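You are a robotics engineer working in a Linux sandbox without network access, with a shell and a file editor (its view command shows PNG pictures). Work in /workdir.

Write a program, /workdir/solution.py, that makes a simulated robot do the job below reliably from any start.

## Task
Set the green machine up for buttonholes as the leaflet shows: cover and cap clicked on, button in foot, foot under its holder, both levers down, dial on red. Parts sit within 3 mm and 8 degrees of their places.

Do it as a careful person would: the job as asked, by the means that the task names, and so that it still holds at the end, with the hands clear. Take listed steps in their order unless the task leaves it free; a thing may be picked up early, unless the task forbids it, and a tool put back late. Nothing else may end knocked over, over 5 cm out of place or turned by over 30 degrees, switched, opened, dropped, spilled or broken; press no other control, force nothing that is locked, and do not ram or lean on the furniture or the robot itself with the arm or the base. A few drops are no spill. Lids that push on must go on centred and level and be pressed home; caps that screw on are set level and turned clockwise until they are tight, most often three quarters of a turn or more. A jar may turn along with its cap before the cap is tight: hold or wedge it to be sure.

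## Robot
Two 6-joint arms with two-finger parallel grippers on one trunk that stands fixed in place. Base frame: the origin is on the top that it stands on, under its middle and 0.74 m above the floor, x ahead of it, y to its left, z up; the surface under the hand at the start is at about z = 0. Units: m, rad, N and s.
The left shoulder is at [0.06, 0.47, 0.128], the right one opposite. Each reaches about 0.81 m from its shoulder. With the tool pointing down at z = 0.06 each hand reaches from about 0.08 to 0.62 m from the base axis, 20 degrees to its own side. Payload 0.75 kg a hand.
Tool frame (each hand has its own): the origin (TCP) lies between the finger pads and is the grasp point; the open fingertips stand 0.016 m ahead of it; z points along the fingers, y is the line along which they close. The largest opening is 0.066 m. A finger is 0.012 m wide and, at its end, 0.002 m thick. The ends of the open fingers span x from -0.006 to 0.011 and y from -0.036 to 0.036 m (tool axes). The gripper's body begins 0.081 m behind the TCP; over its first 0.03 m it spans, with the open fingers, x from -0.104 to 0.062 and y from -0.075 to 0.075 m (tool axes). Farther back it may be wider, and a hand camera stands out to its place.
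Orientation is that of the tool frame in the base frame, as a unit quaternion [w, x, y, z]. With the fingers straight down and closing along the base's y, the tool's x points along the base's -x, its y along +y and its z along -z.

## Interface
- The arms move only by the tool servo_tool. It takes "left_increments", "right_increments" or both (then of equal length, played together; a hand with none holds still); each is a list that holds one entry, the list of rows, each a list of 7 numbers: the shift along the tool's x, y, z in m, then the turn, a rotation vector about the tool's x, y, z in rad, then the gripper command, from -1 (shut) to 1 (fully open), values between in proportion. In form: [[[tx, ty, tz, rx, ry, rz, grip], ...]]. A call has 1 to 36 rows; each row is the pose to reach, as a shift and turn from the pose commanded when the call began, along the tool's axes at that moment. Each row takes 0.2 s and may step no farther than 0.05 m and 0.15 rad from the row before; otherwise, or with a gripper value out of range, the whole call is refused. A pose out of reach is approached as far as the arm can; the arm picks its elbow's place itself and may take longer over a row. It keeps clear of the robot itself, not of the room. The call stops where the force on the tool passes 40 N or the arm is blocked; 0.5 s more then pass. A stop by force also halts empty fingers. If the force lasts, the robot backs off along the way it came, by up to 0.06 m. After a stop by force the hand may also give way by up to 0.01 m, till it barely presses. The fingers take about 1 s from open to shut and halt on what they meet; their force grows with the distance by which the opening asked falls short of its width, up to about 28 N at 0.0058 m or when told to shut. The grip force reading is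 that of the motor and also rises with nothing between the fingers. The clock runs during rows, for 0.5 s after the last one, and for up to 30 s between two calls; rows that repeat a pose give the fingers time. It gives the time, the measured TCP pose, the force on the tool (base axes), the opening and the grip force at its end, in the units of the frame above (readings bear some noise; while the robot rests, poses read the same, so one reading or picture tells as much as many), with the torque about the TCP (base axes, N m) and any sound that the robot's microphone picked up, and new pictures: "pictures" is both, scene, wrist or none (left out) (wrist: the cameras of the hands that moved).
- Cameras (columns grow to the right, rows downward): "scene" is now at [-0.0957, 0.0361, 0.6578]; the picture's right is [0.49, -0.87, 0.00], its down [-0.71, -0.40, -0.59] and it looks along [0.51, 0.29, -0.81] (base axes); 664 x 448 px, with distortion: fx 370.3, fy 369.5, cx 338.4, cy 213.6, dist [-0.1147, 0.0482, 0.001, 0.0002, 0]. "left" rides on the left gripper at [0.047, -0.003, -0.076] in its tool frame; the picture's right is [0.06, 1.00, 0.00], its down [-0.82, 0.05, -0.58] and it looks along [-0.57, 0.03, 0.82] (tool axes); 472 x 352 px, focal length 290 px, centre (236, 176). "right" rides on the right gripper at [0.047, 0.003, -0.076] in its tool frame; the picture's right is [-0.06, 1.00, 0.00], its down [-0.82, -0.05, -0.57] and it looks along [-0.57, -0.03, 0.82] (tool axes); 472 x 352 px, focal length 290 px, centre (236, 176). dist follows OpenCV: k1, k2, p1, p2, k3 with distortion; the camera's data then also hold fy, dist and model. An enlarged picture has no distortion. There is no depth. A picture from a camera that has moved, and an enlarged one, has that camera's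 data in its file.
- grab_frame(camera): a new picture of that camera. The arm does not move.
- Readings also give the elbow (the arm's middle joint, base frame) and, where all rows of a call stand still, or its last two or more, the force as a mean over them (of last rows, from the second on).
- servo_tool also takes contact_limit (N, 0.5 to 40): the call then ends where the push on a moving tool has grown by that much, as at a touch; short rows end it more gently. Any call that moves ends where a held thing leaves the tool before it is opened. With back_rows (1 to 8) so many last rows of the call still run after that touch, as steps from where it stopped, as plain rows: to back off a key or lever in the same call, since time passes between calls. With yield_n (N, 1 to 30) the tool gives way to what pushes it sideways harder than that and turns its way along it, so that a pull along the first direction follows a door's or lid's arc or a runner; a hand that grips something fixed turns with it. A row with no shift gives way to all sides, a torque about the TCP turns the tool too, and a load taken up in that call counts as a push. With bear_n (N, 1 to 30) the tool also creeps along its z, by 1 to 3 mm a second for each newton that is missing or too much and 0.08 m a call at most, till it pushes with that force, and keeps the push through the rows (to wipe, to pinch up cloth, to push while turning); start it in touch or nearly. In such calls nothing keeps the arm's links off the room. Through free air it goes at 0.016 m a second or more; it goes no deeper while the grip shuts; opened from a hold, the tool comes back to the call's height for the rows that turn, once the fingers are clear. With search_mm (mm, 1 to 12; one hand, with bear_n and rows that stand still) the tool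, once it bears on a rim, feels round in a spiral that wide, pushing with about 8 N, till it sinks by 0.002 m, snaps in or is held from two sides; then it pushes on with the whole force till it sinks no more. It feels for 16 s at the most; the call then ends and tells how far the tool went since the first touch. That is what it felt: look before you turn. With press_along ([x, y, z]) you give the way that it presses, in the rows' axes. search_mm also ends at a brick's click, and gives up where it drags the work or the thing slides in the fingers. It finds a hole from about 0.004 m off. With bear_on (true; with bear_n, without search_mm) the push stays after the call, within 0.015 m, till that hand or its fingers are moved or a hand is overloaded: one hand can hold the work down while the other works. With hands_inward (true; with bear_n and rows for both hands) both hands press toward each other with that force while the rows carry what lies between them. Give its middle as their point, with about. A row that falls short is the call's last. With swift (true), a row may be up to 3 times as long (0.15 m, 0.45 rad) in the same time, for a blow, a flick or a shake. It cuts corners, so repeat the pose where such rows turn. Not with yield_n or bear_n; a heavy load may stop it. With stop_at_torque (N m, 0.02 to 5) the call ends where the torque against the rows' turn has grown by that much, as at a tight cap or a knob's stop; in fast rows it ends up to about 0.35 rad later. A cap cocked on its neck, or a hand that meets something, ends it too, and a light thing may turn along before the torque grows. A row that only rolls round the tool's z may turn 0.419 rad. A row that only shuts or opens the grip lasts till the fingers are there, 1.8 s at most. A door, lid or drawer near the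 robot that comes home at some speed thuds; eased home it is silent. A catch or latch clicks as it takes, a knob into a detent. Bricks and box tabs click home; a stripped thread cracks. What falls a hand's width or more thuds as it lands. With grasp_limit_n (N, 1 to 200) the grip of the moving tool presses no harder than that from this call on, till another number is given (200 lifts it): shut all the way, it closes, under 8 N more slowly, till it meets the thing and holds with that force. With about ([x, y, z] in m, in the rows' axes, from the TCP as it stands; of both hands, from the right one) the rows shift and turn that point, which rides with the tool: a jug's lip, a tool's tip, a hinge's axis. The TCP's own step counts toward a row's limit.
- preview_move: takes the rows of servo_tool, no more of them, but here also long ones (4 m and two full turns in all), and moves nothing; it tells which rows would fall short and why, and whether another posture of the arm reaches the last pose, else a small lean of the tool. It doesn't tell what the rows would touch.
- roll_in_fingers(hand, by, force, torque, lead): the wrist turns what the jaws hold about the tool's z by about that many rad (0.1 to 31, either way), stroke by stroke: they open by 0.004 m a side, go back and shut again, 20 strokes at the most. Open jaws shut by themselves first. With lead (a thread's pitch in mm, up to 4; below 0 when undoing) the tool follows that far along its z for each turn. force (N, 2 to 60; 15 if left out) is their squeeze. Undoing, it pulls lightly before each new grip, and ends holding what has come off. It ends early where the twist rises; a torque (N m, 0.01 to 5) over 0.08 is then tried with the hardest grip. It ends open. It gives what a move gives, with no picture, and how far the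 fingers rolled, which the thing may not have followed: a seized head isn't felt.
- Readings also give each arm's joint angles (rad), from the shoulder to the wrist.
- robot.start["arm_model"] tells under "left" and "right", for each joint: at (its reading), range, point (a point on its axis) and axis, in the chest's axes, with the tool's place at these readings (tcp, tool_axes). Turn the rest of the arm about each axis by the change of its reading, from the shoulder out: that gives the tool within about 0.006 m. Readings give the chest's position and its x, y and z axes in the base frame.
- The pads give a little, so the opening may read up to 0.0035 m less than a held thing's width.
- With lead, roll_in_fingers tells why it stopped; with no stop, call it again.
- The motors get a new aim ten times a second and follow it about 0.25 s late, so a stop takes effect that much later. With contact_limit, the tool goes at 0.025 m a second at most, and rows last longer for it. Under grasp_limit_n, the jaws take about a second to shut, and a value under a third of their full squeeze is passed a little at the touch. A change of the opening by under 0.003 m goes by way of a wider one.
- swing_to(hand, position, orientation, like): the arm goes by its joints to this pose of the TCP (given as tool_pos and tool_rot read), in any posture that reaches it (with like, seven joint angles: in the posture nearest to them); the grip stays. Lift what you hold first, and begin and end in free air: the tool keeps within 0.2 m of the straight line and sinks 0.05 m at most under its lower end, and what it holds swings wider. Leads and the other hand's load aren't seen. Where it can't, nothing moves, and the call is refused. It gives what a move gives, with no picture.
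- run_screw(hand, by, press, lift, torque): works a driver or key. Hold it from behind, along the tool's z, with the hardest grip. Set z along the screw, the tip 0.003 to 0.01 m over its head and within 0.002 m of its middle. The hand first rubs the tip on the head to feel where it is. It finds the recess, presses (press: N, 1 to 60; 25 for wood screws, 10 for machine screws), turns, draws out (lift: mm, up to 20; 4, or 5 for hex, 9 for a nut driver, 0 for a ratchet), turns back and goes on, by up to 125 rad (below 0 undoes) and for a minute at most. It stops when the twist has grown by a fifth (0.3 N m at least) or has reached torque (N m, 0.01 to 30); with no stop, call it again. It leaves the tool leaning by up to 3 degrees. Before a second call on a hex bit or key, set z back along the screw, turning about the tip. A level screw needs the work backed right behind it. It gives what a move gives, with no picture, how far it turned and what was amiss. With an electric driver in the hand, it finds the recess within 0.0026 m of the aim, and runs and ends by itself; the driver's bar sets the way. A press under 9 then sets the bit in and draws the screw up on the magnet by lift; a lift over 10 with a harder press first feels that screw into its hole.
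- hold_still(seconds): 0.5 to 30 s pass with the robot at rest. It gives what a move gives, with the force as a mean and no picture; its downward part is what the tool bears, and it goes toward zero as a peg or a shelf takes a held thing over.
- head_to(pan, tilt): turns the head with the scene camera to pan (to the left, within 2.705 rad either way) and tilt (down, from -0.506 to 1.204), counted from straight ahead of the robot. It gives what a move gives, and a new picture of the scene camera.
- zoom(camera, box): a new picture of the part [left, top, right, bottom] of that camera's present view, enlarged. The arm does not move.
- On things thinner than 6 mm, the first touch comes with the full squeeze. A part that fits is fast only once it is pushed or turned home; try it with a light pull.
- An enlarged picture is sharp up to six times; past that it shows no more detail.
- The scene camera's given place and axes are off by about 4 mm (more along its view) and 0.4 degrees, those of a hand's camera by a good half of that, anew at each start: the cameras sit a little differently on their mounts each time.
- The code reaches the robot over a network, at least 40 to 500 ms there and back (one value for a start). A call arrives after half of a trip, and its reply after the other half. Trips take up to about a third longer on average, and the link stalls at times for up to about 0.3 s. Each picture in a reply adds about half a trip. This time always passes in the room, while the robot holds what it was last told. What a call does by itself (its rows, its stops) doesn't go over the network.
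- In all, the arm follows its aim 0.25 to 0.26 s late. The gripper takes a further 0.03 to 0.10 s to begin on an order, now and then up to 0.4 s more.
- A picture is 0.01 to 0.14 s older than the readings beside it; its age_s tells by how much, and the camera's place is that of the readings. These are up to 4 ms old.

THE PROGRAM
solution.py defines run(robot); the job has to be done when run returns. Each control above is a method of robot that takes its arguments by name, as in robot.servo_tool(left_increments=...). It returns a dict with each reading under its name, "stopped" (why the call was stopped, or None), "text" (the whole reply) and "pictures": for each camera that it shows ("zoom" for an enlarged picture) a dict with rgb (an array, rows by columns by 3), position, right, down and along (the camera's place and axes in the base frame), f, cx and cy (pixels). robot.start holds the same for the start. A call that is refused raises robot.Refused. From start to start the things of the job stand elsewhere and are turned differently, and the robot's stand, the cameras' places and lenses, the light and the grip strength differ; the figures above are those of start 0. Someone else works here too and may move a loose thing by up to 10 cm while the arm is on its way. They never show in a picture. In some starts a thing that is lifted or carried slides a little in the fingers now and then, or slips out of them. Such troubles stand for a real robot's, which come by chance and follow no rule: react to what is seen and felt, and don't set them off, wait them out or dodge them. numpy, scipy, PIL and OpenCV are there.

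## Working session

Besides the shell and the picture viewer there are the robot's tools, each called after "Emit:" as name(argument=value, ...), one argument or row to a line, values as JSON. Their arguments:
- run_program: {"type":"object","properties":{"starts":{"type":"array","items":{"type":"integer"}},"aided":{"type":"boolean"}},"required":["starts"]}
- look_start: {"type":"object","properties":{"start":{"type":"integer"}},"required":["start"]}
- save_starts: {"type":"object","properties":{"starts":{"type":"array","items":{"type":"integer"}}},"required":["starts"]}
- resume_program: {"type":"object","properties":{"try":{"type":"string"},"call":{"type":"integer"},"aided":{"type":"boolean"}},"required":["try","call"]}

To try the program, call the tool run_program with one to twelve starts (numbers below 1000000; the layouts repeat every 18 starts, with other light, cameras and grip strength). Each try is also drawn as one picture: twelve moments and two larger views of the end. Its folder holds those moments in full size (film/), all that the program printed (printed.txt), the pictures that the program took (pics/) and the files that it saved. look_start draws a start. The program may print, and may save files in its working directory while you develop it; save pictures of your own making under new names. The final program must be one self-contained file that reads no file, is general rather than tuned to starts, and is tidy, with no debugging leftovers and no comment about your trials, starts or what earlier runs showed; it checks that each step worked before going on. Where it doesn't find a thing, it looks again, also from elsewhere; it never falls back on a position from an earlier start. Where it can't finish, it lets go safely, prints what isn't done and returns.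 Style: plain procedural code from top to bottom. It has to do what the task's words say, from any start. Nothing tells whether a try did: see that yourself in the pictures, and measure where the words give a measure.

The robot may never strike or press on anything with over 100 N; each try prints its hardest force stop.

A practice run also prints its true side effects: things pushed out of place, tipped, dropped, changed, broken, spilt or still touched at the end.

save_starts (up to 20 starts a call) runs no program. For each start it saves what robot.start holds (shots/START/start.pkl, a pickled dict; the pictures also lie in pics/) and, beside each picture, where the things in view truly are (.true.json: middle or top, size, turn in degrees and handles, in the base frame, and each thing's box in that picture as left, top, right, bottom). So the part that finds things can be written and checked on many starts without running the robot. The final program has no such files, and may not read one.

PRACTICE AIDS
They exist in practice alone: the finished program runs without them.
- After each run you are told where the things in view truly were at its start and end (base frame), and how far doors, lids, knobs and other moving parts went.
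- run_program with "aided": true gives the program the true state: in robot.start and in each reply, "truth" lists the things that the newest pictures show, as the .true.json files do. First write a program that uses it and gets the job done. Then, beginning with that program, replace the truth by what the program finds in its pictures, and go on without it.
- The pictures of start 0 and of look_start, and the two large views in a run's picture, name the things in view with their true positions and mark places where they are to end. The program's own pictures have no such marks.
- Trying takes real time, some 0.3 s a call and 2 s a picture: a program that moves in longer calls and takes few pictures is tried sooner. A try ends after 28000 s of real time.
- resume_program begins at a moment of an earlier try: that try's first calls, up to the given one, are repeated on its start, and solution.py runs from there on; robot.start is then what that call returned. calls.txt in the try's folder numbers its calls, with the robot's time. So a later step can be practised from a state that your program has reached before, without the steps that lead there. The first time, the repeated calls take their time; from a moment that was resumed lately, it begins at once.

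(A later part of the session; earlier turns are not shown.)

```bash
cd /workdir; r=$(ls -d runs/0*_start48 | tail -1); sed -n '/release/,$p' $r/detail.txt | grep -v "sight machine" | cut -c1-200; for s in 41 38; do awk '/== foot/,/== lifter/' runs/035_start$s/detail.txt | grep -B3 -A6 "release" | grep -v "sight machine" | cut -c1-190 | tail -22; done; awk '/== cap/,/== foot/' runs/035_start28/detail.txt | cut -c1-170 | head -12
```

```text
  release [5.7 2.7 8.7] tilt 0.8
  #6 sight foot 0.75 tool [0.  0.  0.1] 0.0 at [377.7  29.5  72.4] 2 truth [377.8  30.5] z72 yaw1 tilt0
  #6 seat button mets [0.71, 0.75, 0.68] [-0.5  3.6 -0.4] [ -0.1  -0.1 -90.6] seat [427.1  31.1  75.3] truth [429.8  33.5] z74 yaw-117 tilt13
PRINT the button does not seem to sit right
  #7 sight foot 0.75 tool [-0.3 -0.  -0.7] 0.1 at [377.9  29.4  72.4] 2 truth [377.8  30.5] z72 yaw1 tilt0
  #7 seat button mets [0.78, 0.75, 0.68, 0.81] [-3.7 -0.1 -1.4] [ 5.2  5.7 -1.1] seat [427.4  30.9  75.3] truth [429.8  33.5] z74 yaw-117 tilt13
  #8 sight foot 0.82 tool [ 0.2 -0.   0.5] 0.1 at [377.7  29.6  72.4] 2 truth [377.8  30.5] z72 yaw1 tilt0
  #8 seat button mets [0.72, 0.82, 0.66, 0.85] [-3.4 -0.9 -2.6] [5.  7.4 1.7] seat [427.2  31.2  75.3] truth [428.8  33.5] z74 yaw-116 tilt13
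  #9 sight foot 0.82 tool [-0.2 -0.1  0.1] 0.0 at [378.1  29.1  72.4] 1 truth [378.8  30.5] z72 yaw0 tilt0
  #9 seat button mets [0.64, 0.82, 0.67, 0.84] [-4.6 -0.5 -2.2] [5.9 6.1 0.4] seat [427.6  29.9  75.3] truth [429.8  33.5] z74 yaw-116 tilt13
  #10 sight foot 0.80 tool [ 0.1 -0.   0.1] 0.0 at [377.8  28.9  72.4] 1 truth [377.8  30.5] z72 yaw0 tilt0
  #10 seat button mets [0.73, 0.8, 0.66, 0.86] [-5.7 -0.9 -2.3] [6.2 7.7 0.9] seat [427.3  29.4  75.3] truth [429.8  33.5] z74 yaw-115 tilt14
  #11 sight foot 0.78 tool [-0.1  0.  -0.1] 0.0 at [378.   29.1  72.4] 1 truth [377.8  30.5] z72 yaw1 tilt0
  #11 seat button mets [0.79, 0.78, 0.64, 0.81] [-6.6 -1.2 -1.4] [ 4.8  7.6 -0.4] seat [427.5  30.2  75.3] truth [429.8  35.5] z74 yaw-115 tilt14
  #12 sight foot 0.76 tool [-0.  0. -0.] 0.0 at [378.1  29.1  72.4] 1 truth [377.8  30.5] z72 yaw1 tilt0
  #12 seat button mets [0.8, 0.76, 0.62, 0.67] [-5.5 -1.6 -0.6] [ 0.  -0.2  0.1] seat [427.6  30.3  75.3] truth [429.8  35.5] z74 yaw-115 tilt15
  #13 sight foot 0.81 tool [-0.1 -0.1  0. ] 0.0 at [378.2  29.6  72.4] 2 truth [378.8  30.5] z72 yaw1 tilt0
  #13 seat button mets [0.62, 0.81, 0.13, 0.83] [-9.2 -1.3 -2.1] [1.  1.9 1.3] seat [427.6  31.1  75.3] truth [430.8  38.5] z75 yaw-109 tilt16
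  #14 sight foot 0.80 tool [ 0.1 -0.1 -0.1] 0.0 at [377.9  29.7  72.4] 1 truth [377.8  30.5] z72 yaw0 tilt0
  #14 seat button mets [0.76, 0.8, 0.19, 0.21] None seat [427.4  30.7  75.3] truth [426.8  49.5] z-3 yaw-31 tilt90
  #15 sight foot 0.81 tool [-0.  -0.  -0.2] 0.0 at [377.8  29.8  72.4] 1 truth [377.8  30.5] z72 yaw0 tilt0
  #15 seat button mets [0.58, 0.81, 0.19, 0.2] None seat [427.3  30.8  75.3] truth [426.8  49.5] z-3 yaw-31 tilt90
PRINT button: the button is not where it was
== button call 733 attempt 1
  find [('button', None)]
  find [('button', None)]
  find [('button', None)]
  find [('button', None)]
  find [('button', None)]
  find [('button', None)]
  find [('button', None)]
  find [('button', None)]
PRINT the button shows nowhere on the table and is sought on the machine
  #22 sight foot 0.74 tool [0.5 0.1 1. ] 0.1 at [377.7  29.7  72.4] 1 truth [377.8  30.5] z72 yaw0 tilt0
  #22 seat button mets [0.79, 0.74, 0.19, 0.16] None seat [427.2  30.5  75.3] truth [426.8  49.5] z-3 yaw-31 tilt90
PRINT button: the button is not where it was
== button call 753 attempt 2
  find [('button', None)]
  find [('button', None)]
  find [('button', None)]
  find [('button', None)]
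  find [('button', None)]
  find [('button', None)]
  find [('button', None)]
  find [('button', None)]
PRINT the button shows nowhere on the table and is sought on the machine
  #33 sight foot 0.78 tool [0.9 0.3 1.8] 0.3 at [377.5  29.8  72.4] 1 truth [377.8  30.5] z72 yaw0 tilt0
  #33 seat button mets [0.74, 0.78, 0.2, 0.21] None seat [426.9  30.5  75.3] truth [426.8  49.5] z-3 yaw-31 tilt90
PRINT button: the button is not where it was
== button call 787 attempt 3
  find [('button', None)]
  find [('button', None)]
  find [('button', None)]
  find [('button', None)]
  find [('button', None)]
  find [('button', None)]
  find [('button', None)]
PRINT the button shows nowhere on the table and is sought on the machine
  #40 sight foot 0.78 tool [0.4 0.1 0.9] 0.1 at [377.5  29.8  72.4] 1 truth [377.8  30.5] z72 yaw0 tilt0
  #40 seat button mets [0.8, 0.78, 0.19, 0.18] None seat [427.   30.6  75.3] truth [426.8  49.5] z-3 yaw-31 tilt90
PRINT button: the button is not where it was
== button call 807 attempt 4
  find [('button', None)]
  find [('button', None)]
  find [('button', None)]
  find [('button', None)]
  find [('button', None)]
  find [('button', None)]
  find [('button', None)]
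  find [('button', None)]
PRINT the button shows nowhere on the table and is sought on the machine
  #47 sight foot 0.79 tool [0.4 0.1 0.9] 0.1 at [377.5  29.8  72.4] 1 truth [377.8  30.5] z72 yaw0 tilt0
  #47 seat button mets [0.73, 0.79, 0.16, 0.2] None seat [427.   30.7  75.3] truth [426.8  49.5] z-3 yaw-31 tilt90
PRINT button: the button is not where it was
== button call 827 attempt 5
  find [('button', None)]
  find [('button', None)]
  find [('button', None)]
  find [('button', None)]
  find [('button', None)]
  find [('button', None)]
  find [('button', None)]
  find [('button', None)]
PRINT the button shows nowhere on the table and is sought on the machine
  #54 sight foot 0.75 tool [0.4 0.1 0.9] 0.1 at [377.5  29.9  72.4] 1 truth [377.8  30.5] z72 yaw0 tilt0
  #54 seat button mets [0.75, 0.75, 0.21, 0.24] None seat [426.9  30.6  75.3] truth [426.8  49.5] z-3 yaw-31 tilt90
PRINT button: the button is not where it was
== button call 847 attempt 6
  find [('button', None)]
  find [('button', None)]
  find [('button', None)]
  find [('button', None)]
  find [('button', None)]
  find [('button', None)]
  find [('button', None)]
  find [('button', None)]
PRINT the button shows nowhere on the table and is sought on the machine
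  #61 sight foot 0.78 tool [0.3 0.1 0.8] 0.1 at [377.5  29.8  72.4] 1 truth [377.8  30.5] z72 yaw0 tilt0
  #61 seat button mets [0.71, 0.78, 0.18, 0.18] None seat [427.   30.6  75.3] truth [426.8  49.5] z-3 yaw-31 tilt90
PRINT button: the button is not where it was
PRINT Traceback (most recent call last):
  File "solution.py", line 2363, in rest_of
    do_steps()
    ~~~~~~~~^^
  File "solution.py", line 2193, in do_steps
    raise Trouble('the step with the %s kept failing' % name)
<run_path>.Trouble: the step with the button kept failing

  over [220.4 209.1   5.9] tilt 0.2
  down [219.8 210.7   0.5] tilt 0.9
  release [219.8 210.7   0.5] tilt 0.9
  #94 sight foot 0.79 tool [-0.  -0.1  1.1] 0.2 at [220.1 210.5   0. ] 0 truth [220.6 213.6] z0 yaw0 tilt0
  #95 sight foot 0.84 tool [-0.2 -1.4  1.2] 0.5 at [221.4 210.7   0. ] -0 truth [220.6 213.6] z0 yaw0 tilt0
  #96 sight foot 0.79 tool [-0.   0.   0.2] 0.0 at [221.7 210.5   0. ] -0 truth [220.6 213.6] z0 yaw0 tilt0
  #97 feel 0.72 gap 19.8 d [-0.9 -0.5  0.1] [ 0.4 -0.4 -0.2] at [221.  211.2  27.5] yaw-1 tilt1.0 truth [220.6 213.6] z27 yaw0 tilt1
  took foot ('left', True) lean -42
  #98 feel 0.72 gap 19.8 d [ 0.1 -0.2 -0.2] [0.  0.2 0.1] at [419.5 143.5  84.1] yaw-0 tilt0.7 truth [419.6 145.6] z83 yaw0 tilt1
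--
  down [-0.5  0.3  1.2] tilt 1.0
  #101 feel 0.74 gap 19.8 d [ 0. -0.  0.] [-0. -0.  0.] at [421.8  82.3  73.7] yaw1 tilt1.0 truth [421.6  84.6] z75 yaw1 tilt2
  release [-0.6  0.3  1.3] tilt 0.9
  #102 seat foot mets [0.61, 0.81] [-1.   0.3 -0.8] [ 0.1 -0.4  2.6] seat [422.3  82.   72.4] truth [421.6  83.6] z72 yaw3 tilt0
PRINT the foot does not sit right and is put on anew
  #103 seat foot mets [0.68, 0.8, 0.82] [ 0.2  0.2 -0.4] [-0.1 -0.1  0.4] seat [421.4  82.3  71.6] truth [421.6  83.6] z72 yaw3 tilt0
  #104 feel 0.72 gap 19.8 d [0.3 0.4 0.5] [ 0.1 -0.3 -0.2] at [423.  146.9  81.8] yaw1 tilt0.5 truth [424.6 147.6] z83 yaw-1 tilt0
--
  #109 feel 0.77 gap 19.8 d [-0.  0.  0.] [-0. -0.  0.] at [422.6  82.3  74.2] yaw1 tilt0.8 truth [422.6  83.6] z75 yaw0 tilt1
  release [0.2 0.4 1.6] tilt 0.8
  #110 seat foot mets [0.72, 0.77] [-0.6  0.1 -0.9] [ 0.1 -0.7  0.4] seat [422.3  82.   72.4] truth [421.6  83.6] z72 yaw0 tilt0
== lifter call 675 attempt 0
  down [220.2 212.9   0.1] tilt 1.1
  release [220.2 212.9   0.1] tilt 1.1
  #81 sight foot 0.85 tool [-0.3  0.3 -0.5] 0.4 at [219.7 214.    0. ] 0 truth [223.9 215.7] z0 yaw0 tilt0
  #82 sight foot 0.70 tool [-0.7 -0.5  0.5] 0.2 at [221.2 214.    0. ] 0 truth [223.9 215.7] z0 yaw0 tilt0
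  #83 sight foot 0.70 tool [ 0.1 -0.3  0.6] 0.1 at [221.4 214.3   0. ] 1 truth [223.9 215.7] z0 yaw0 tilt0
  #84 feel 0.83 gap 19.7 d [-0.5  1.1 -0.3] [-0.9  0.   0.5] at [219.1 214.6  28.3] yaw0 tilt0.7 truth [221.9 215.7] z28 yaw0 tilt0
  took foot ('left', True) lean -42
  #85 feel 0.76 gap 19.7 d [ 0.1 -0.1 -0.1] [ 0.1  0.2 -0. ] at [373.2  96.9  80.9] yaw0 tilt0.1 truth [376.9  98.7] z81 yaw0 tilt1
--
  down [ 0.9 -0.8  3.9] tilt 0.2
  #88 feel 0.58 gap 19.7 d [ 0.2 -0.2  0.1] [ 0.4 -0.  -0.3] at [374.2  32.3  74.3] yaw1 tilt0.6 truth [375.9  32.7] z72 yaw-1 tilt1
  release [ 0.5 -0.7  1.9] tilt 0.6
  #89 seat foot mets [0.62, 0.78] [ 2.  -1.7 -0.5] [-0.   0.2 -0.8] seat [373.6  33.1  72.4] truth [376.9  32.7] z72 yaw-1 tilt0
PRINT the foot does not sit right and is put on anew
  #90 seat foot mets [0.64, 0.79, 0.82] [ 0.4 -0.3 -0.8] [ 0.  -0.1 -0.3] seat [375.6  31.5  71.9] truth [376.9  32.7] z72 yaw-1 tilt0
  #91 feel 0.71 gap 19.7 d [-0.2 -0.2 -0.6] [ 0.2  0.2 -0.1] at [374.8  98.8  81.1] yaw0 tilt0.3 truth [375.9  99.7] z82 yaw0 tilt0
--
  down [-0.1 -0.1  1.1] tilt 0.6
  #95 feel 0.73 gap 19.7 d [ 0.1 -0.1 -0.1] [ 0.1 -0.  -0.1] at [373.5  33.1  73.6] yaw0 tilt0.6 truth [373.9  34.7] z75 yaw0 tilt1
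  release [-0.2  0.3  1. ] tilt 0.6
  #96 seat foot mets [0.72, 0.79] [-0.3  0.7 -0.9] [-0.  -0.4  0.4] seat [373.6  33.1  72.4] truth [373.9  34.7] z72 yaw0 tilt0
== lifter call 586 attempt 0
== cap call 442 attempt 0
  #71 sight cap 0.11 tool [0. 0. 0.] 0.0 at [329.  308.8   0. ] 0 truth [383.4 226.7] z0 yaw169 tilt0
  find [('cap', [329.0, 309.0, 0.0])]
  #71 sight cap 0.11 tool [0. 0. 0.] 0.0 at [329.  308.8   0. ] 0 truth [383.4 226.7] z0 yaw169 tilt0
  find [('cap', [329.0, 309.0, 0.0])]
PRINT cap: the cap is not where it was
== cap call 451 attempt 1
  find [('cap', [384.0, 226.0, 0.0])]
  #72 sight cap 0.75 tool [-0.7  0.2 -1.4] 0.2 at [384.7 226.1   0. ] 0 truth [384.4 224.7] z0 yaw169 tilt0
  #73 sight cap 0.74 tool [-0.2 -0.  -0.4] 0.2 at [384.8 226.2   0. ] 0 truth [384.4 224.7] z0 yaw169 tilt0
  #74 feel 0.70 gap 14.7 d [ 0.  -0.  -0.3] [ 0.  -0.1  0. ] at [385.9 224.1  32.2] yaw-0 tilt0.8 truth [386.4 222.7] z33 yaw168 tilt1
  took cap ('left', False) lean -12
```

```bash
cd /workdir; ls src; wc -l src/*; cat mk.sh; cat dev/t.py | head -30
```

```text
a_geom.py
b_edges.py
c_kin.py
d_parts.py
e_machine.py
f_survey.py
g_bulk.py
h_move.py
i_look.py
j_plan.py
k_hands.py
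l_controls.py
m_run.py
    64 src/a_geom.py
   311 src/b_edges.py
    41 src/c_kin.py
    72 src/d_parts.py
    44 src/e_machine.py
   181 src/f_survey.py
   115 src/g_bulk.py
   373 src/h_move.py
   219 src/i_look.py
   147 src/j_plan.py
   454 src/k_hands.py
   125 src/l_controls.py
    77 src/m_run.py
  2223 total
cat src/[a-y]_*.py dev/base3.py ${1:-dev/t.py} > solution.py
_lay = lay
def lay(hand, seat, release, within):
    _lay(hand, seat, release, within)
    settle(hand, shifted(tool_at(hand, seat, Z * (release - 0.001)), np.array(OFFSET) * MM), 0.0004, arms[hand]['hold'][:3, 3], 0.002)
def run(given): rest_of(given, '035_start48', 'button', 'button')
OFFSET=(4.5,2.5,0)
```

```bash
cd /workdir; cat src/k_hands.py
```

```text
# ---------------------------------------------------------------- taking a part

def part_pose(hand):
    return tool_pose(hand) @ arms[hand]['hold']


def spot(hand, name):
    """Looks at a loose part from near by and puts its pose right, also if it has been moved a little way."""
    view, before = hand_view(hand), things[name]
    if name in BARS and 'rest' in things:
        sight(hand, view, 'rest', level_freedoms(things['rest'], 0.003, 0.03))
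    for _ in range(2):
        own = level_freedoms(things[name], 0.003, 0.06 if SYMMETRY.get(name, 1) else 0)
        if sight(hand, view, name, own, 0.5, 72 if name in ('basket', 'cam', 'bobbin', 'button') else 0) >= 0.5:
            return
        if things[name] is before:
            find_parts(view, [name], lambda places: np.linalg.norm(places - before[:3, 3], axis=1) < 0.12)
    raise lose(name)


def feel(hand, view, lost=False):
    """Finds how the part lies in the fingers, in which it may have slid or turned."""
    arm, tool = arms[hand], tool_pose(hand)
    name, T, pivot = arm['load'], tool @ arm['gripped'], apply(tool, TIP - 0.003 * Z)
    shape = SHAPES[name]
    spin = freedoms(T[:3, 3], 0, (0, 0, 0.03 if name in KEYED else 0.1 * bool(SYMMETRY[name])), T[:3, :3])
    free = np.hstack([freedoms(pivot, (0.001, 0.0005, 0.001), (0.01, 0.02, 0.005), tool[:3, :3]), spin])
    slips = [(turned(T, tool[:3, 1] * a * DEG, pivot), abs(a) / 250) for a in range(-40, 41, 5)]
    slips += [(T @ pose(-Z * far * MM), 0.03) for far in range(6, {'spindle': 70 * lost, 'reel': 20}.get(name, 0), 6)]
    found, met = fit(view, shape, T, free, 10)[:2]
    for guesses, enough in (([(T, 0)], 0.58), (slips, 0.5)):
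        plain = max(shown(view, shape, found), 0.01)
        for guess, doubt in guesses if met < enough or lost else []:
            slid, better = fit(view, shape, guess, free * 3, 30, tries=2)[:2]
            better = better * min(1, shown(view, shape, slid) / plain) - doubt
            if better > max(met + 0.02, 0.48):
                found, met = slid, better
    if met > 0.4:
        arm['hold'] = inv(tool) @ found
    if met > 0.48 and np.dot(gap_between(T, found), (1, 0.03)) > 0.003:
        arm['gripped'] = arm['hold']
    aim_view(hand, view)
    return met


def follow_part(name, grasp, before):
    """A grip that was planned for a part at another pose."""
    return things[name] @ inv(before) @ grasp if name in KEYED else shifted(grasp, (things[name] - before)[:3, 3])


def close_on(hand, name, pick, grasp, gap):
    """Goes down to a grip and shuts the fingers. Tells whether they hold the part; if not, they draw back.
    Fingers that stop too wide have met something lower down, and those that shut too far have passed over the part."""
    arm = arms[hand]
    settle(hand, backed(grasp, 0.013), 0.0015)
    glide(hand, shifted(grasp, 0.004 * Z), 0.03)
    for again in (True, False):
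        come_down(hand, grasp, 0.004, 0.001)
        relax(hand)
        hold = inv(tool_pose(hand)) @ things[name]
        set_gap(hand, 0)
        too_wide = arm['gap'] - pick['width'] + 0.001
        if abs(too_wide) < 0.003:
            hold = shifted(hold, -Y * apply(hold, pick['point'])[1])
            arm.update(load=name, pick=pick, width=pick['width'], hold=hold, gripped=hold, shut_at=arm['gap'])
            rise(hand, 0.004)
            return True
        set_gap(hand, gap)
        rise(hand, 0.005)
        if again:
            nudge(hand, shifted(tool_pose(hand), Z * (-0.003 if too_wide > 0 else 0.002)))
    glide(hand, backed(grasp))
    return False


def take(name, then):
    """Takes a part and lifts it. Gives the hand, and whether it holds the part with one of the wanted grips."""
    for _ in range(6):
        pick = plan_pick(name, then) or make_room(name, then)
        hand, grasp, width, planned = pick['hand'], pick['grasp'], pick['width'], things[name]
        arms[hand]['grip'] = 2 * (width + SPARE_GAP) / WIDEST - 1
        go(hand, backed(grasp))
        spot(hand, name)
        moved_to = follow_part(name, grasp, planned)
        if np.dot(gap_between(moved_to, grasp), (1, 0.05)) > 0.02 or pick_room(hand, name, moved_to, width) < -0.003:
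            continue
        glide(hand, backed(moved_to, 0.022))
        spot(hand, name)
        grasp = follow_part(name, grasp, planned)
        if np.dot(gap_between(moved_to, grasp), (1, 0.05)) < 0.008 and close_on(hand, name, pick, grasp, width + SPARE_GAP):
            glide(hand, shifted(grasp, 0.03 * Z))
            feel(hand, hand_view(hand))
            return hand, pick['fits']
    lose(name)
    raise Trouble('the %s could not be taken' % name)


def make_room(name, then):
    """Moves aside a neighbour that is in the way of every grip on a part. Gives the grip that this frees."""
    near = [other for other in loose_parts() if other in things and 0 < gap_between(things[other], things[name])[0] < 0.13]
    for other in sorted(near, key=lambda other: gap_between(things[other], things[name])[0]):
        place = things.pop(other)
        helps = plan_pick(name, then)
        things[other] = place
        if helps and plan_pick(other, []):
            put_down(take(other, [])[0], [])
            if pick := plan_pick(name, then):
                return pick
    raise Trouble('no room to take the ' + name)


# ---------------------------------------------------------------- putting it down

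def let_go(hand, wider):
    """Opens the fingers and draws them back."""
    arm = arms[hand]
    relax(hand)
    things[arm['load']] = part_pose(hand)
    set_gap(hand, arm['width'] + wider)
    arm['load'] = None
    rise(hand, 0.007)
    glide(hand, backed(tool_pose(hand), 0.038), 0.035)


def put_down(hand, then):
    """Stands the held part on the table, where it can be taken with one of those grips.
    One that has turned too far in the fingers for that is laid down as it hangs."""
    arm = arms[hand]
    name, hold = arm['load'], arm['hold']
    place = stand_for(name, hand, hold, arm['width'], then)
    if place is None:
        hold = inv(tip_pose(arm['pick']['point'] / MM, *arm['pick']['grip'][1:3]))
        place = stand_for(name, hand, hold, arm['width'], [])
    if place is None:
        raise Trouble('no room to put the %s down' % name)

    def over(height):
        T = place @ inv(hold)
        return shifted(T, Z * (height - room_for(moved_balls(T @ arm['hold'], part_balls(name)), []).min()))

    go(hand, over(0.03))
    if hold is arm['hold'] and feel(hand, hand_view(hand)):
        hold = arm['hold']
    settle(hand, over(0.005), 0.003)
    dip(hand, apply(tool_pose(hand) - over(-0.002), TIP)[2], arm['hold'][:3, 3])
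    let_go(hand, SPARE_GAP)
    things[name] = pose(things[name][:3, 3] * (1, 1, 0), Z * yaw_of(things[name]))
    spot(hand, name)


def fetch(name):
    """Takes a part so that it can be put on the machine. Gives the hand, which stays empty if the part sits there already."""
    for other in loose_parts() if name == 'cover' else []:
        if other in things and (stands_on(other, name) or other == 'foot' and on_machine(other)):
            put_down(take_back(other) if on_machine(other) else take(other, [])[0], [])
    if on_machine(name):
        return take_back(name, name in CATCHES)
    for _ in range(4):
        then = fitting_grips(name)
        hand, fits = take(name, then)
        if fits:
            return hand
        put_down(hand, then)
    raise Trouble('no fitting grip on the ' + name)


# ---------------------------------------------------------------- putting it on the machine

def put_room(hand, seat, spare):
    name = arms[hand]['load']
    poses = [tool_at(hand, seat, by) for by in (Z * seat_ways(name)[1], seat_ways(name)[2])]
    return min(leeway(hand, poses, arms[hand]['width'], [name] + BENEATH.get(name, []), spare), 0)


def seat_for(hand):
    """The held part's seat; a round part is turned as suits the hand."""
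    name, heading = arms[hand]['load'], heading_of(inv(arms[hand]['hold']))
    turns = [0] if name in KEYED else dict.fromkeys(way[1] * DEG - heading for way in PLACINGS[name])
    return max((seat_of(name) @ pose(turn=Z * turn) for turn in turns), key=lambda seat: put_room(hand, seat, 0.1) + put_room(hand, seat, 0.03))


def look_round(hand):
    view = hand_view(hand)
    feel(hand, view)
    sight(hand, view, 'machine')
    if arms[hand]['load'] == 'button':
        sight(hand, view, 'foot', level_freedoms(things['foot'], 0.0008, 0.015))


def tool_at(hand, seat, by):
    """The tool's pose that holds the part so far off its seat."""
    return shifted(seat, by) @ inv(arms[hand]['hold'])


def off_seat(hand, seat):
    return (part_pose(hand) - seat)[:3, 3]


def stir(hand, seat, radius, push):
    """Leads the part round in a widening spiral while it bears down."""
    start = shifted(tool_pose(hand), -Z * push)
    start[:2, 3] += (seat - part_pose(hand))[:2, 3]
    shares = np.r_[np.linspace(0.15, 1, 24), np.linspace(0.9, 0, 8)]
    path = [solve(hand, shifted(start, radius * share * np.array([np.cos(k * 0.8), np.sin(k * 0.8), 0])), 0) for k, share in enumerate(shares)]
    follow(hand, [q for q in path if q is not None], learn=False)


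def insert(hand, seat, entry, release):
    """Leads the held part into its hole or onto its pin, and down to where it is let go."""
    name = arms[hand]['load']
    goal, deep = max(release, entry - 0.008), max(entry - 0.005, (entry + release) / 2)
    glide(hand, tool_at(hand, seat, Z * max(entry + 0.009, 0.022 if name == 'basket' else 0)))
    for _ in range(4):
        glide(hand, tool_at(hand, seat, Z * (entry + 0.003)), 0.025)
        look_round(hand)
        point = arms[hand]['hold'][:3, 3]
        drift = dip_step(hand, point, off_seat(hand, seat)[2] - entry)[1]
        settle(hand, tool_at(hand, seat, Z * (entry + 0.003) - drift), 0.0005, point, 0.002)
        dip(hand, off_seat(hand, seat)[2] - goal + 0.002, point)
        if off_seat(hand, seat)[2] > deep:
            stir(hand, seat, 0.003, 0.005)
            if deep < off_seat(hand, seat)[2] < entry - 0.002:
                dip(hand, off_seat(hand, seat)[2] - goal + 0.002, point)
        if off_seat(hand, seat)[2] < deep and (name != 'cover' or np.hypot(*off_seat(hand, seat)[:2]) < 0.0016):
            break
        rise(hand, 0.005)
        glide(hand, tool_at(hand, seat, Z * (entry + 0.008)), 0.025)
    else:
        raise Trouble('the %s did not go on' % name)
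    if goal > release:
        for level in np.arange(release + 0.005, goal - 0.008, 0.02)[::-1]:
            glide(hand, tool_at(hand, seat, Z * level), 0.03, False)
        glide(hand, tool_at(hand, seat, Z * (release - 0.003)), 0.03, False)


def lay(hand, seat, release, within):
    """Brings the held part just over its place, as exactly as the camera can tell."""
    name = arms[hand]['load']
    glide(hand, tool_at(hand, seat, Z * (release + 0.003)), 0.025)
    for k in range(9):
        look_round(hand)
        if name == 'button':
            seat[:3, 3] = seat_of(name)[:3, 3]
        point = arms[hand]['hold'][:3, 3]
        if k == 0:
            come_down(hand, tool_at(hand, seat, Z * release), 0.0025, 0.0005, point)
        elif np.hypot(*off_seat(hand, seat)[:2]) < within * max(1, k / 4):
            return
        else:
            settle(hand, tool_at(hand, seat, Z * release), 0.0004, point, 0.002)
    raise Trouble('the %s did not come over its place' % name)


def locate(hand, name, doubted=False):
    """Looks where a part that was let go on the machine truly lies, and where it should; None if it does not show.
    The cover's outline is much like that of its well, so its rib counts most."""
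    view, shape, seat = hand_view(hand), SHAPES[name], things[name]
    sight(hand, view, 'machine')
    if name == 'button':
        swivel = freedoms(apply(things['foot'], -34 * MM * X), (0.001, 0.001, 0), (0, 0, 0.07))
        sight(hand, view, 'foot', swivel, starts=80)
        seat[:] = pose(seat_of(name)[:3, 3], Z * yaw_of(seat))
    if name == 'cover':
        rib = shape['edges'][shape['edges'][:, 2] > 0.01]
        shape = {**shape, 'edges': np.vstack([shape['edges'], rib, rib])}
        view['screens'] = [screen for screen in view['screens'] if screen[0] is not SHAPES[name]]
    found, met = fit(view, shape, seat, freedoms(seat[:3, 3], (0.0015, 0.0015, 0.001), (0.02, 0.02, 0.04)), 16)[:2]
    if met < 0.62 or doubted:
        free = freedoms(seat[:3, 3], (0.005, 0.005, 0.003), (0.03, 0.03, 0.1) if name == 'cover' else (0.15, 0.15, 0.1))
        askew, better = fit(view, shape, seat, free, 55, spread(view, shape, seat, free, 120), 8)[:2]
        if better > met + (0.05 if name == 'cover' else 0.13):
            found = askew
        met = max(met, better)
    if met < 0.7 and SYMMETRY.get(name):
        found, met = max((found, met), best_turn(view, shape, found, 72), key=lambda find: find[1])
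    return found if met > 0.57 else None


def sits(name, seat, found):
    """Whether a part's pose is near enough to its seat."""
    off = inv(seat) @ found
    most_far, most_turn = {'button': (1.3, 180), 'foot': ((1.7, 2.6), 2.5), 'cover': (0.9, 2)}.get(name, (2.8, 7 if name in KEYED else 180))
    return np.hypot(*off[:2, 3] / most_far) < MM and off[2, 3] < 0.004 and off[2, 2] > np.cos(6 * DEG) and abs(yaw_of(off)) <= most_turn * DEG


def seated(hand, name, doubted=False):
    """Looks whether a part sits as it should. If not, the place where it lies is noted."""
    seat = things[name]
    found = locate(hand, name, doubted)
    if found is None:
        go(hand, backed(tool_pose(hand), 0.03))
        found = locate(hand, name, doubted)
    if found is None:
        raise lose(name)
    if sits(name, seat, found):
        return True
    things[name] = found
    return False


def back_out(hand, seat):
    """Takes the held part off the machine the way it came."""
    name = arms[hand]['load']
    entry, _, away = seat_ways(name)
    glide(hand, shifted(tool_pose(hand), Z * max(entry + 0.003 - off_seat(hand, seat)[2], 0)), 0.03, False)
    if name == 'foot':
        glide(hand, tool_at(hand, seat, away * (0.27, 0.27, 0.5)), 0.03)
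        glide(hand, tool_at(hand, seat, away * (0.3, 0.3, 1)), 0.03)
    glide(hand, tool_at(hand, seat, away) if name == 'foot' else shifted(tool_pose(hand), 0.015 * Z))


def take_back(name, even_if_seated=True):
    """Takes a part off the machine again, with the grip that puts it there. Gives the hand.
    The button is only looked at, since the fingers find no hold on it between the foot's jaws."""
    grip = next(iter(placings(name)), PLACINGS[name][0]) + GRIPS[name]
    hand, heading, lean, point, width = grip
    pick, gap = {'point': np.array(point) * MM, 'width': width * MM, 'grip': grip}, (width + 7) * MM

    def grasp():
        turn = yaw_of(things[name if name in FLAT_SIDED else 'machine'])
        return tip_pose(apply(things[name], pick['point']) / MM, heading + turn / DEG, lean)

    arms[hand]['grip'] = 2 * gap / WIDEST - 1
    for _ in range(3):
        go(hand, backed(grasp(), 0.04))
        found = locate(hand, name, True)
        if found is None:
            raise lose(name)
        things[name] = found
        if name == 'button' or not even_if_seated and sits(name, seat_of(name), found):
            return hand
        if close_on(hand, name, pick, grasp(), gap):
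            back_out(hand, seat_of(name))
            feel(hand, hand_view(hand))
            return hand
    raise Trouble('the %s could not be taken off the machine' % name)


def put_on(hand, aside=0):
    """Puts the held part on its place on the machine and looks whether it sits; if not, it is taken up again."""
    name = arms[hand]['load']
    (entry, release, away), on_top = seat_ways(name), seat_of(name)[2, 3] > 0.2
    for tries_left in (3, 2, 1, 0):
        seat = shifted(seat_for(hand), aside)
        toward = unit(tool_at(hand, seat, 0)[:3, 2] * (1, 1, 0))
        go(hand, tool_at(hand, seat, away - toward * on_top * (0.055 if name == 'cam' else 0.04)))
        look_round(hand)
        if put_room(hand, seat, 0.03) < -0.011 or arms[hand]['gap'] > arms[hand]['shut_at'] + 0.0007:
            raise Trouble('the %s lies askew in the fingers' % name)
        try:
            if name == 'foot':
                # It passes high over the cover's edge, and then low under the holder.
                settle(hand, tool_at(hand, seat, away), 0.002)
                glide(hand, tool_at(hand, seat, away * (0.3, 0.3, 0.9)))
                look_round(hand)
                settle(hand, tool_at(hand, seat, away * (0.27, 0.27, 0.5)), 0.002, height=0.001)
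            if name in ('foot', 'button'):
                lay(hand, seat, release, 0.001 if name == 'foot' else 0.0006)
            else:
                insert(hand, seat, entry, release)
        except Trouble:
            if arms[hand]['load']:
                back_out(hand, seat)
            raise
        let_go(hand, SPARE_GAP if on_top else 0.005)
        things[name] = seat
        if seated(hand, name):
            return hand
        if tries_left:
            print('the %s does not seem to sit right' % name)
            hand = take_back(name, name in CATCHES)
            if not arms[hand]['load']:
                return hand
    raise Trouble('the %s does not sit right' % name)


def shift_foot():
    """Takes up the foot, whose pin the holder has missed, and lays it a little farther to the front or to the back."""
    hand, seat = take_back('foot'), seat_of('foot')
    put_on(hand, -seat[:3, 0] * np.sign(apply(inv(seat), things['foot'][:3, 3])[0] - 0.0005) * 0.001)


def clicked(since):
    """Whether a catch was heard to take since then, and not to come loose again."""
    heard = [sound for sound in sounds[since:] if sound in ('snap', 'click', 'pop')]
    return bool(heard) and heard[-1] != 'pop'


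def press_home(hand, name, since):
    """Presses on the middle of a part with the fingertips till its catch takes."""
    top = apply(things[name], Z * CATCHES[name] * MM)
    T = tip_pose(top / MM, heading_of(tool_pose(hand)) / DEG, lean_of(tool_pose(hand)) / DEG)
    for again in (False, True, True):
        if clicked(since) or again and not seated(hand, name, True):
            break
        set_gap(hand, 0.006)
        glide(hand, shifted(T, 0.014 * Z))
        settle(hand, shifted(T, 0.007 * Z), 0.001)
        for depth in (0.006, 0.013, 0.02, 0.028):
            if not clicked(since):
                glide(hand, shifted(T, -Z * depth), 0.025, False)
        glide(hand, shifted(T, 0.008 * Z), 0.025, False)
        arms[hand]['grip'] = 0.2
        glide(hand, backed(T, 0.04))
    if not clicked(since):
        raise Trouble('the %s did not click' % name)


def seat_button(hand):
    """The fingertips bear on the button and lead it into its tray, if it lies on a jaw. In the same way
    they lead the foot back into line, which swivels under its holder at a touch."""
    for tries_left in range(8, -1, -1):
        seat, top = seat_of('button'), apply(things['button'], 5 * MM * Z)
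        in_tray = sits('button', seat, things['button'])
        way = -things['machine'][:3, 1] * apply(inv(things['machine']), top)[1] if in_tray else (seat[:3, 3] - top) * (1, 1, 0)
        if in_tray and np.linalg.norm(way) < (0.0018 if tries_left else 0.003):
            return
        if not tries_left:
            raise Trouble('the foot stands askew' if in_tray else 'the button is not in its tray')
        T = tip_pose(top / MM, heading_of(tool_pose(hand)) / DEG, lean_of(tool_pose(hand)) / DEG)
        set_gap(hand, 0.006)
        glide(hand, shifted(T, 0.012 * Z))
        settle(hand, shifted(T, 0.006 * Z), 0.001)
        dip(hand, apply(tool_pose(hand) - T, TIP)[2] + 0.004)
        start = shifted(tool_pose(hand), -0.003 * Z)
        follow(hand, line_to(hand, shifted(start, way + 0.001 * unit(way)), 0.002, start) or [arms[hand]['q']], learn=False)
        relax(hand)
        rise(hand, 0.007)
        set_gap(hand, 0.03)
        glide(hand, backed(tool_pose(hand), 0.038))
        seated(hand, 'button', True)


def add_landmark(name):
    """A part on top of the machine helps from now on to see where the machine is."""
    edges = moved(SHAPES[name]['edges'][:56 if name == 'cam' else None], inv(things['machine']) @ things[name])
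    SHAPES['machine'] = {**SHAPES['machine'], 'edges': np.vstack([SHAPES['machine']['edges'], edges])}


def install(name):
    if name not in things:
        print('the %s shows nowhere on the table and is sought on the machine' % name)
        things[name] = seat_of(name)
    hand, since = fetch(name), len(sounds)
    if arms[hand]['load']:
        hand = put_on(hand)
    if name in CATCHES:
        press_home(hand, name, since)
    if name == 'button':
        seat_button(hand)
    if name in ('cam', 'spindle', 'felt', 'reel'):
        add_landmark(name)
```

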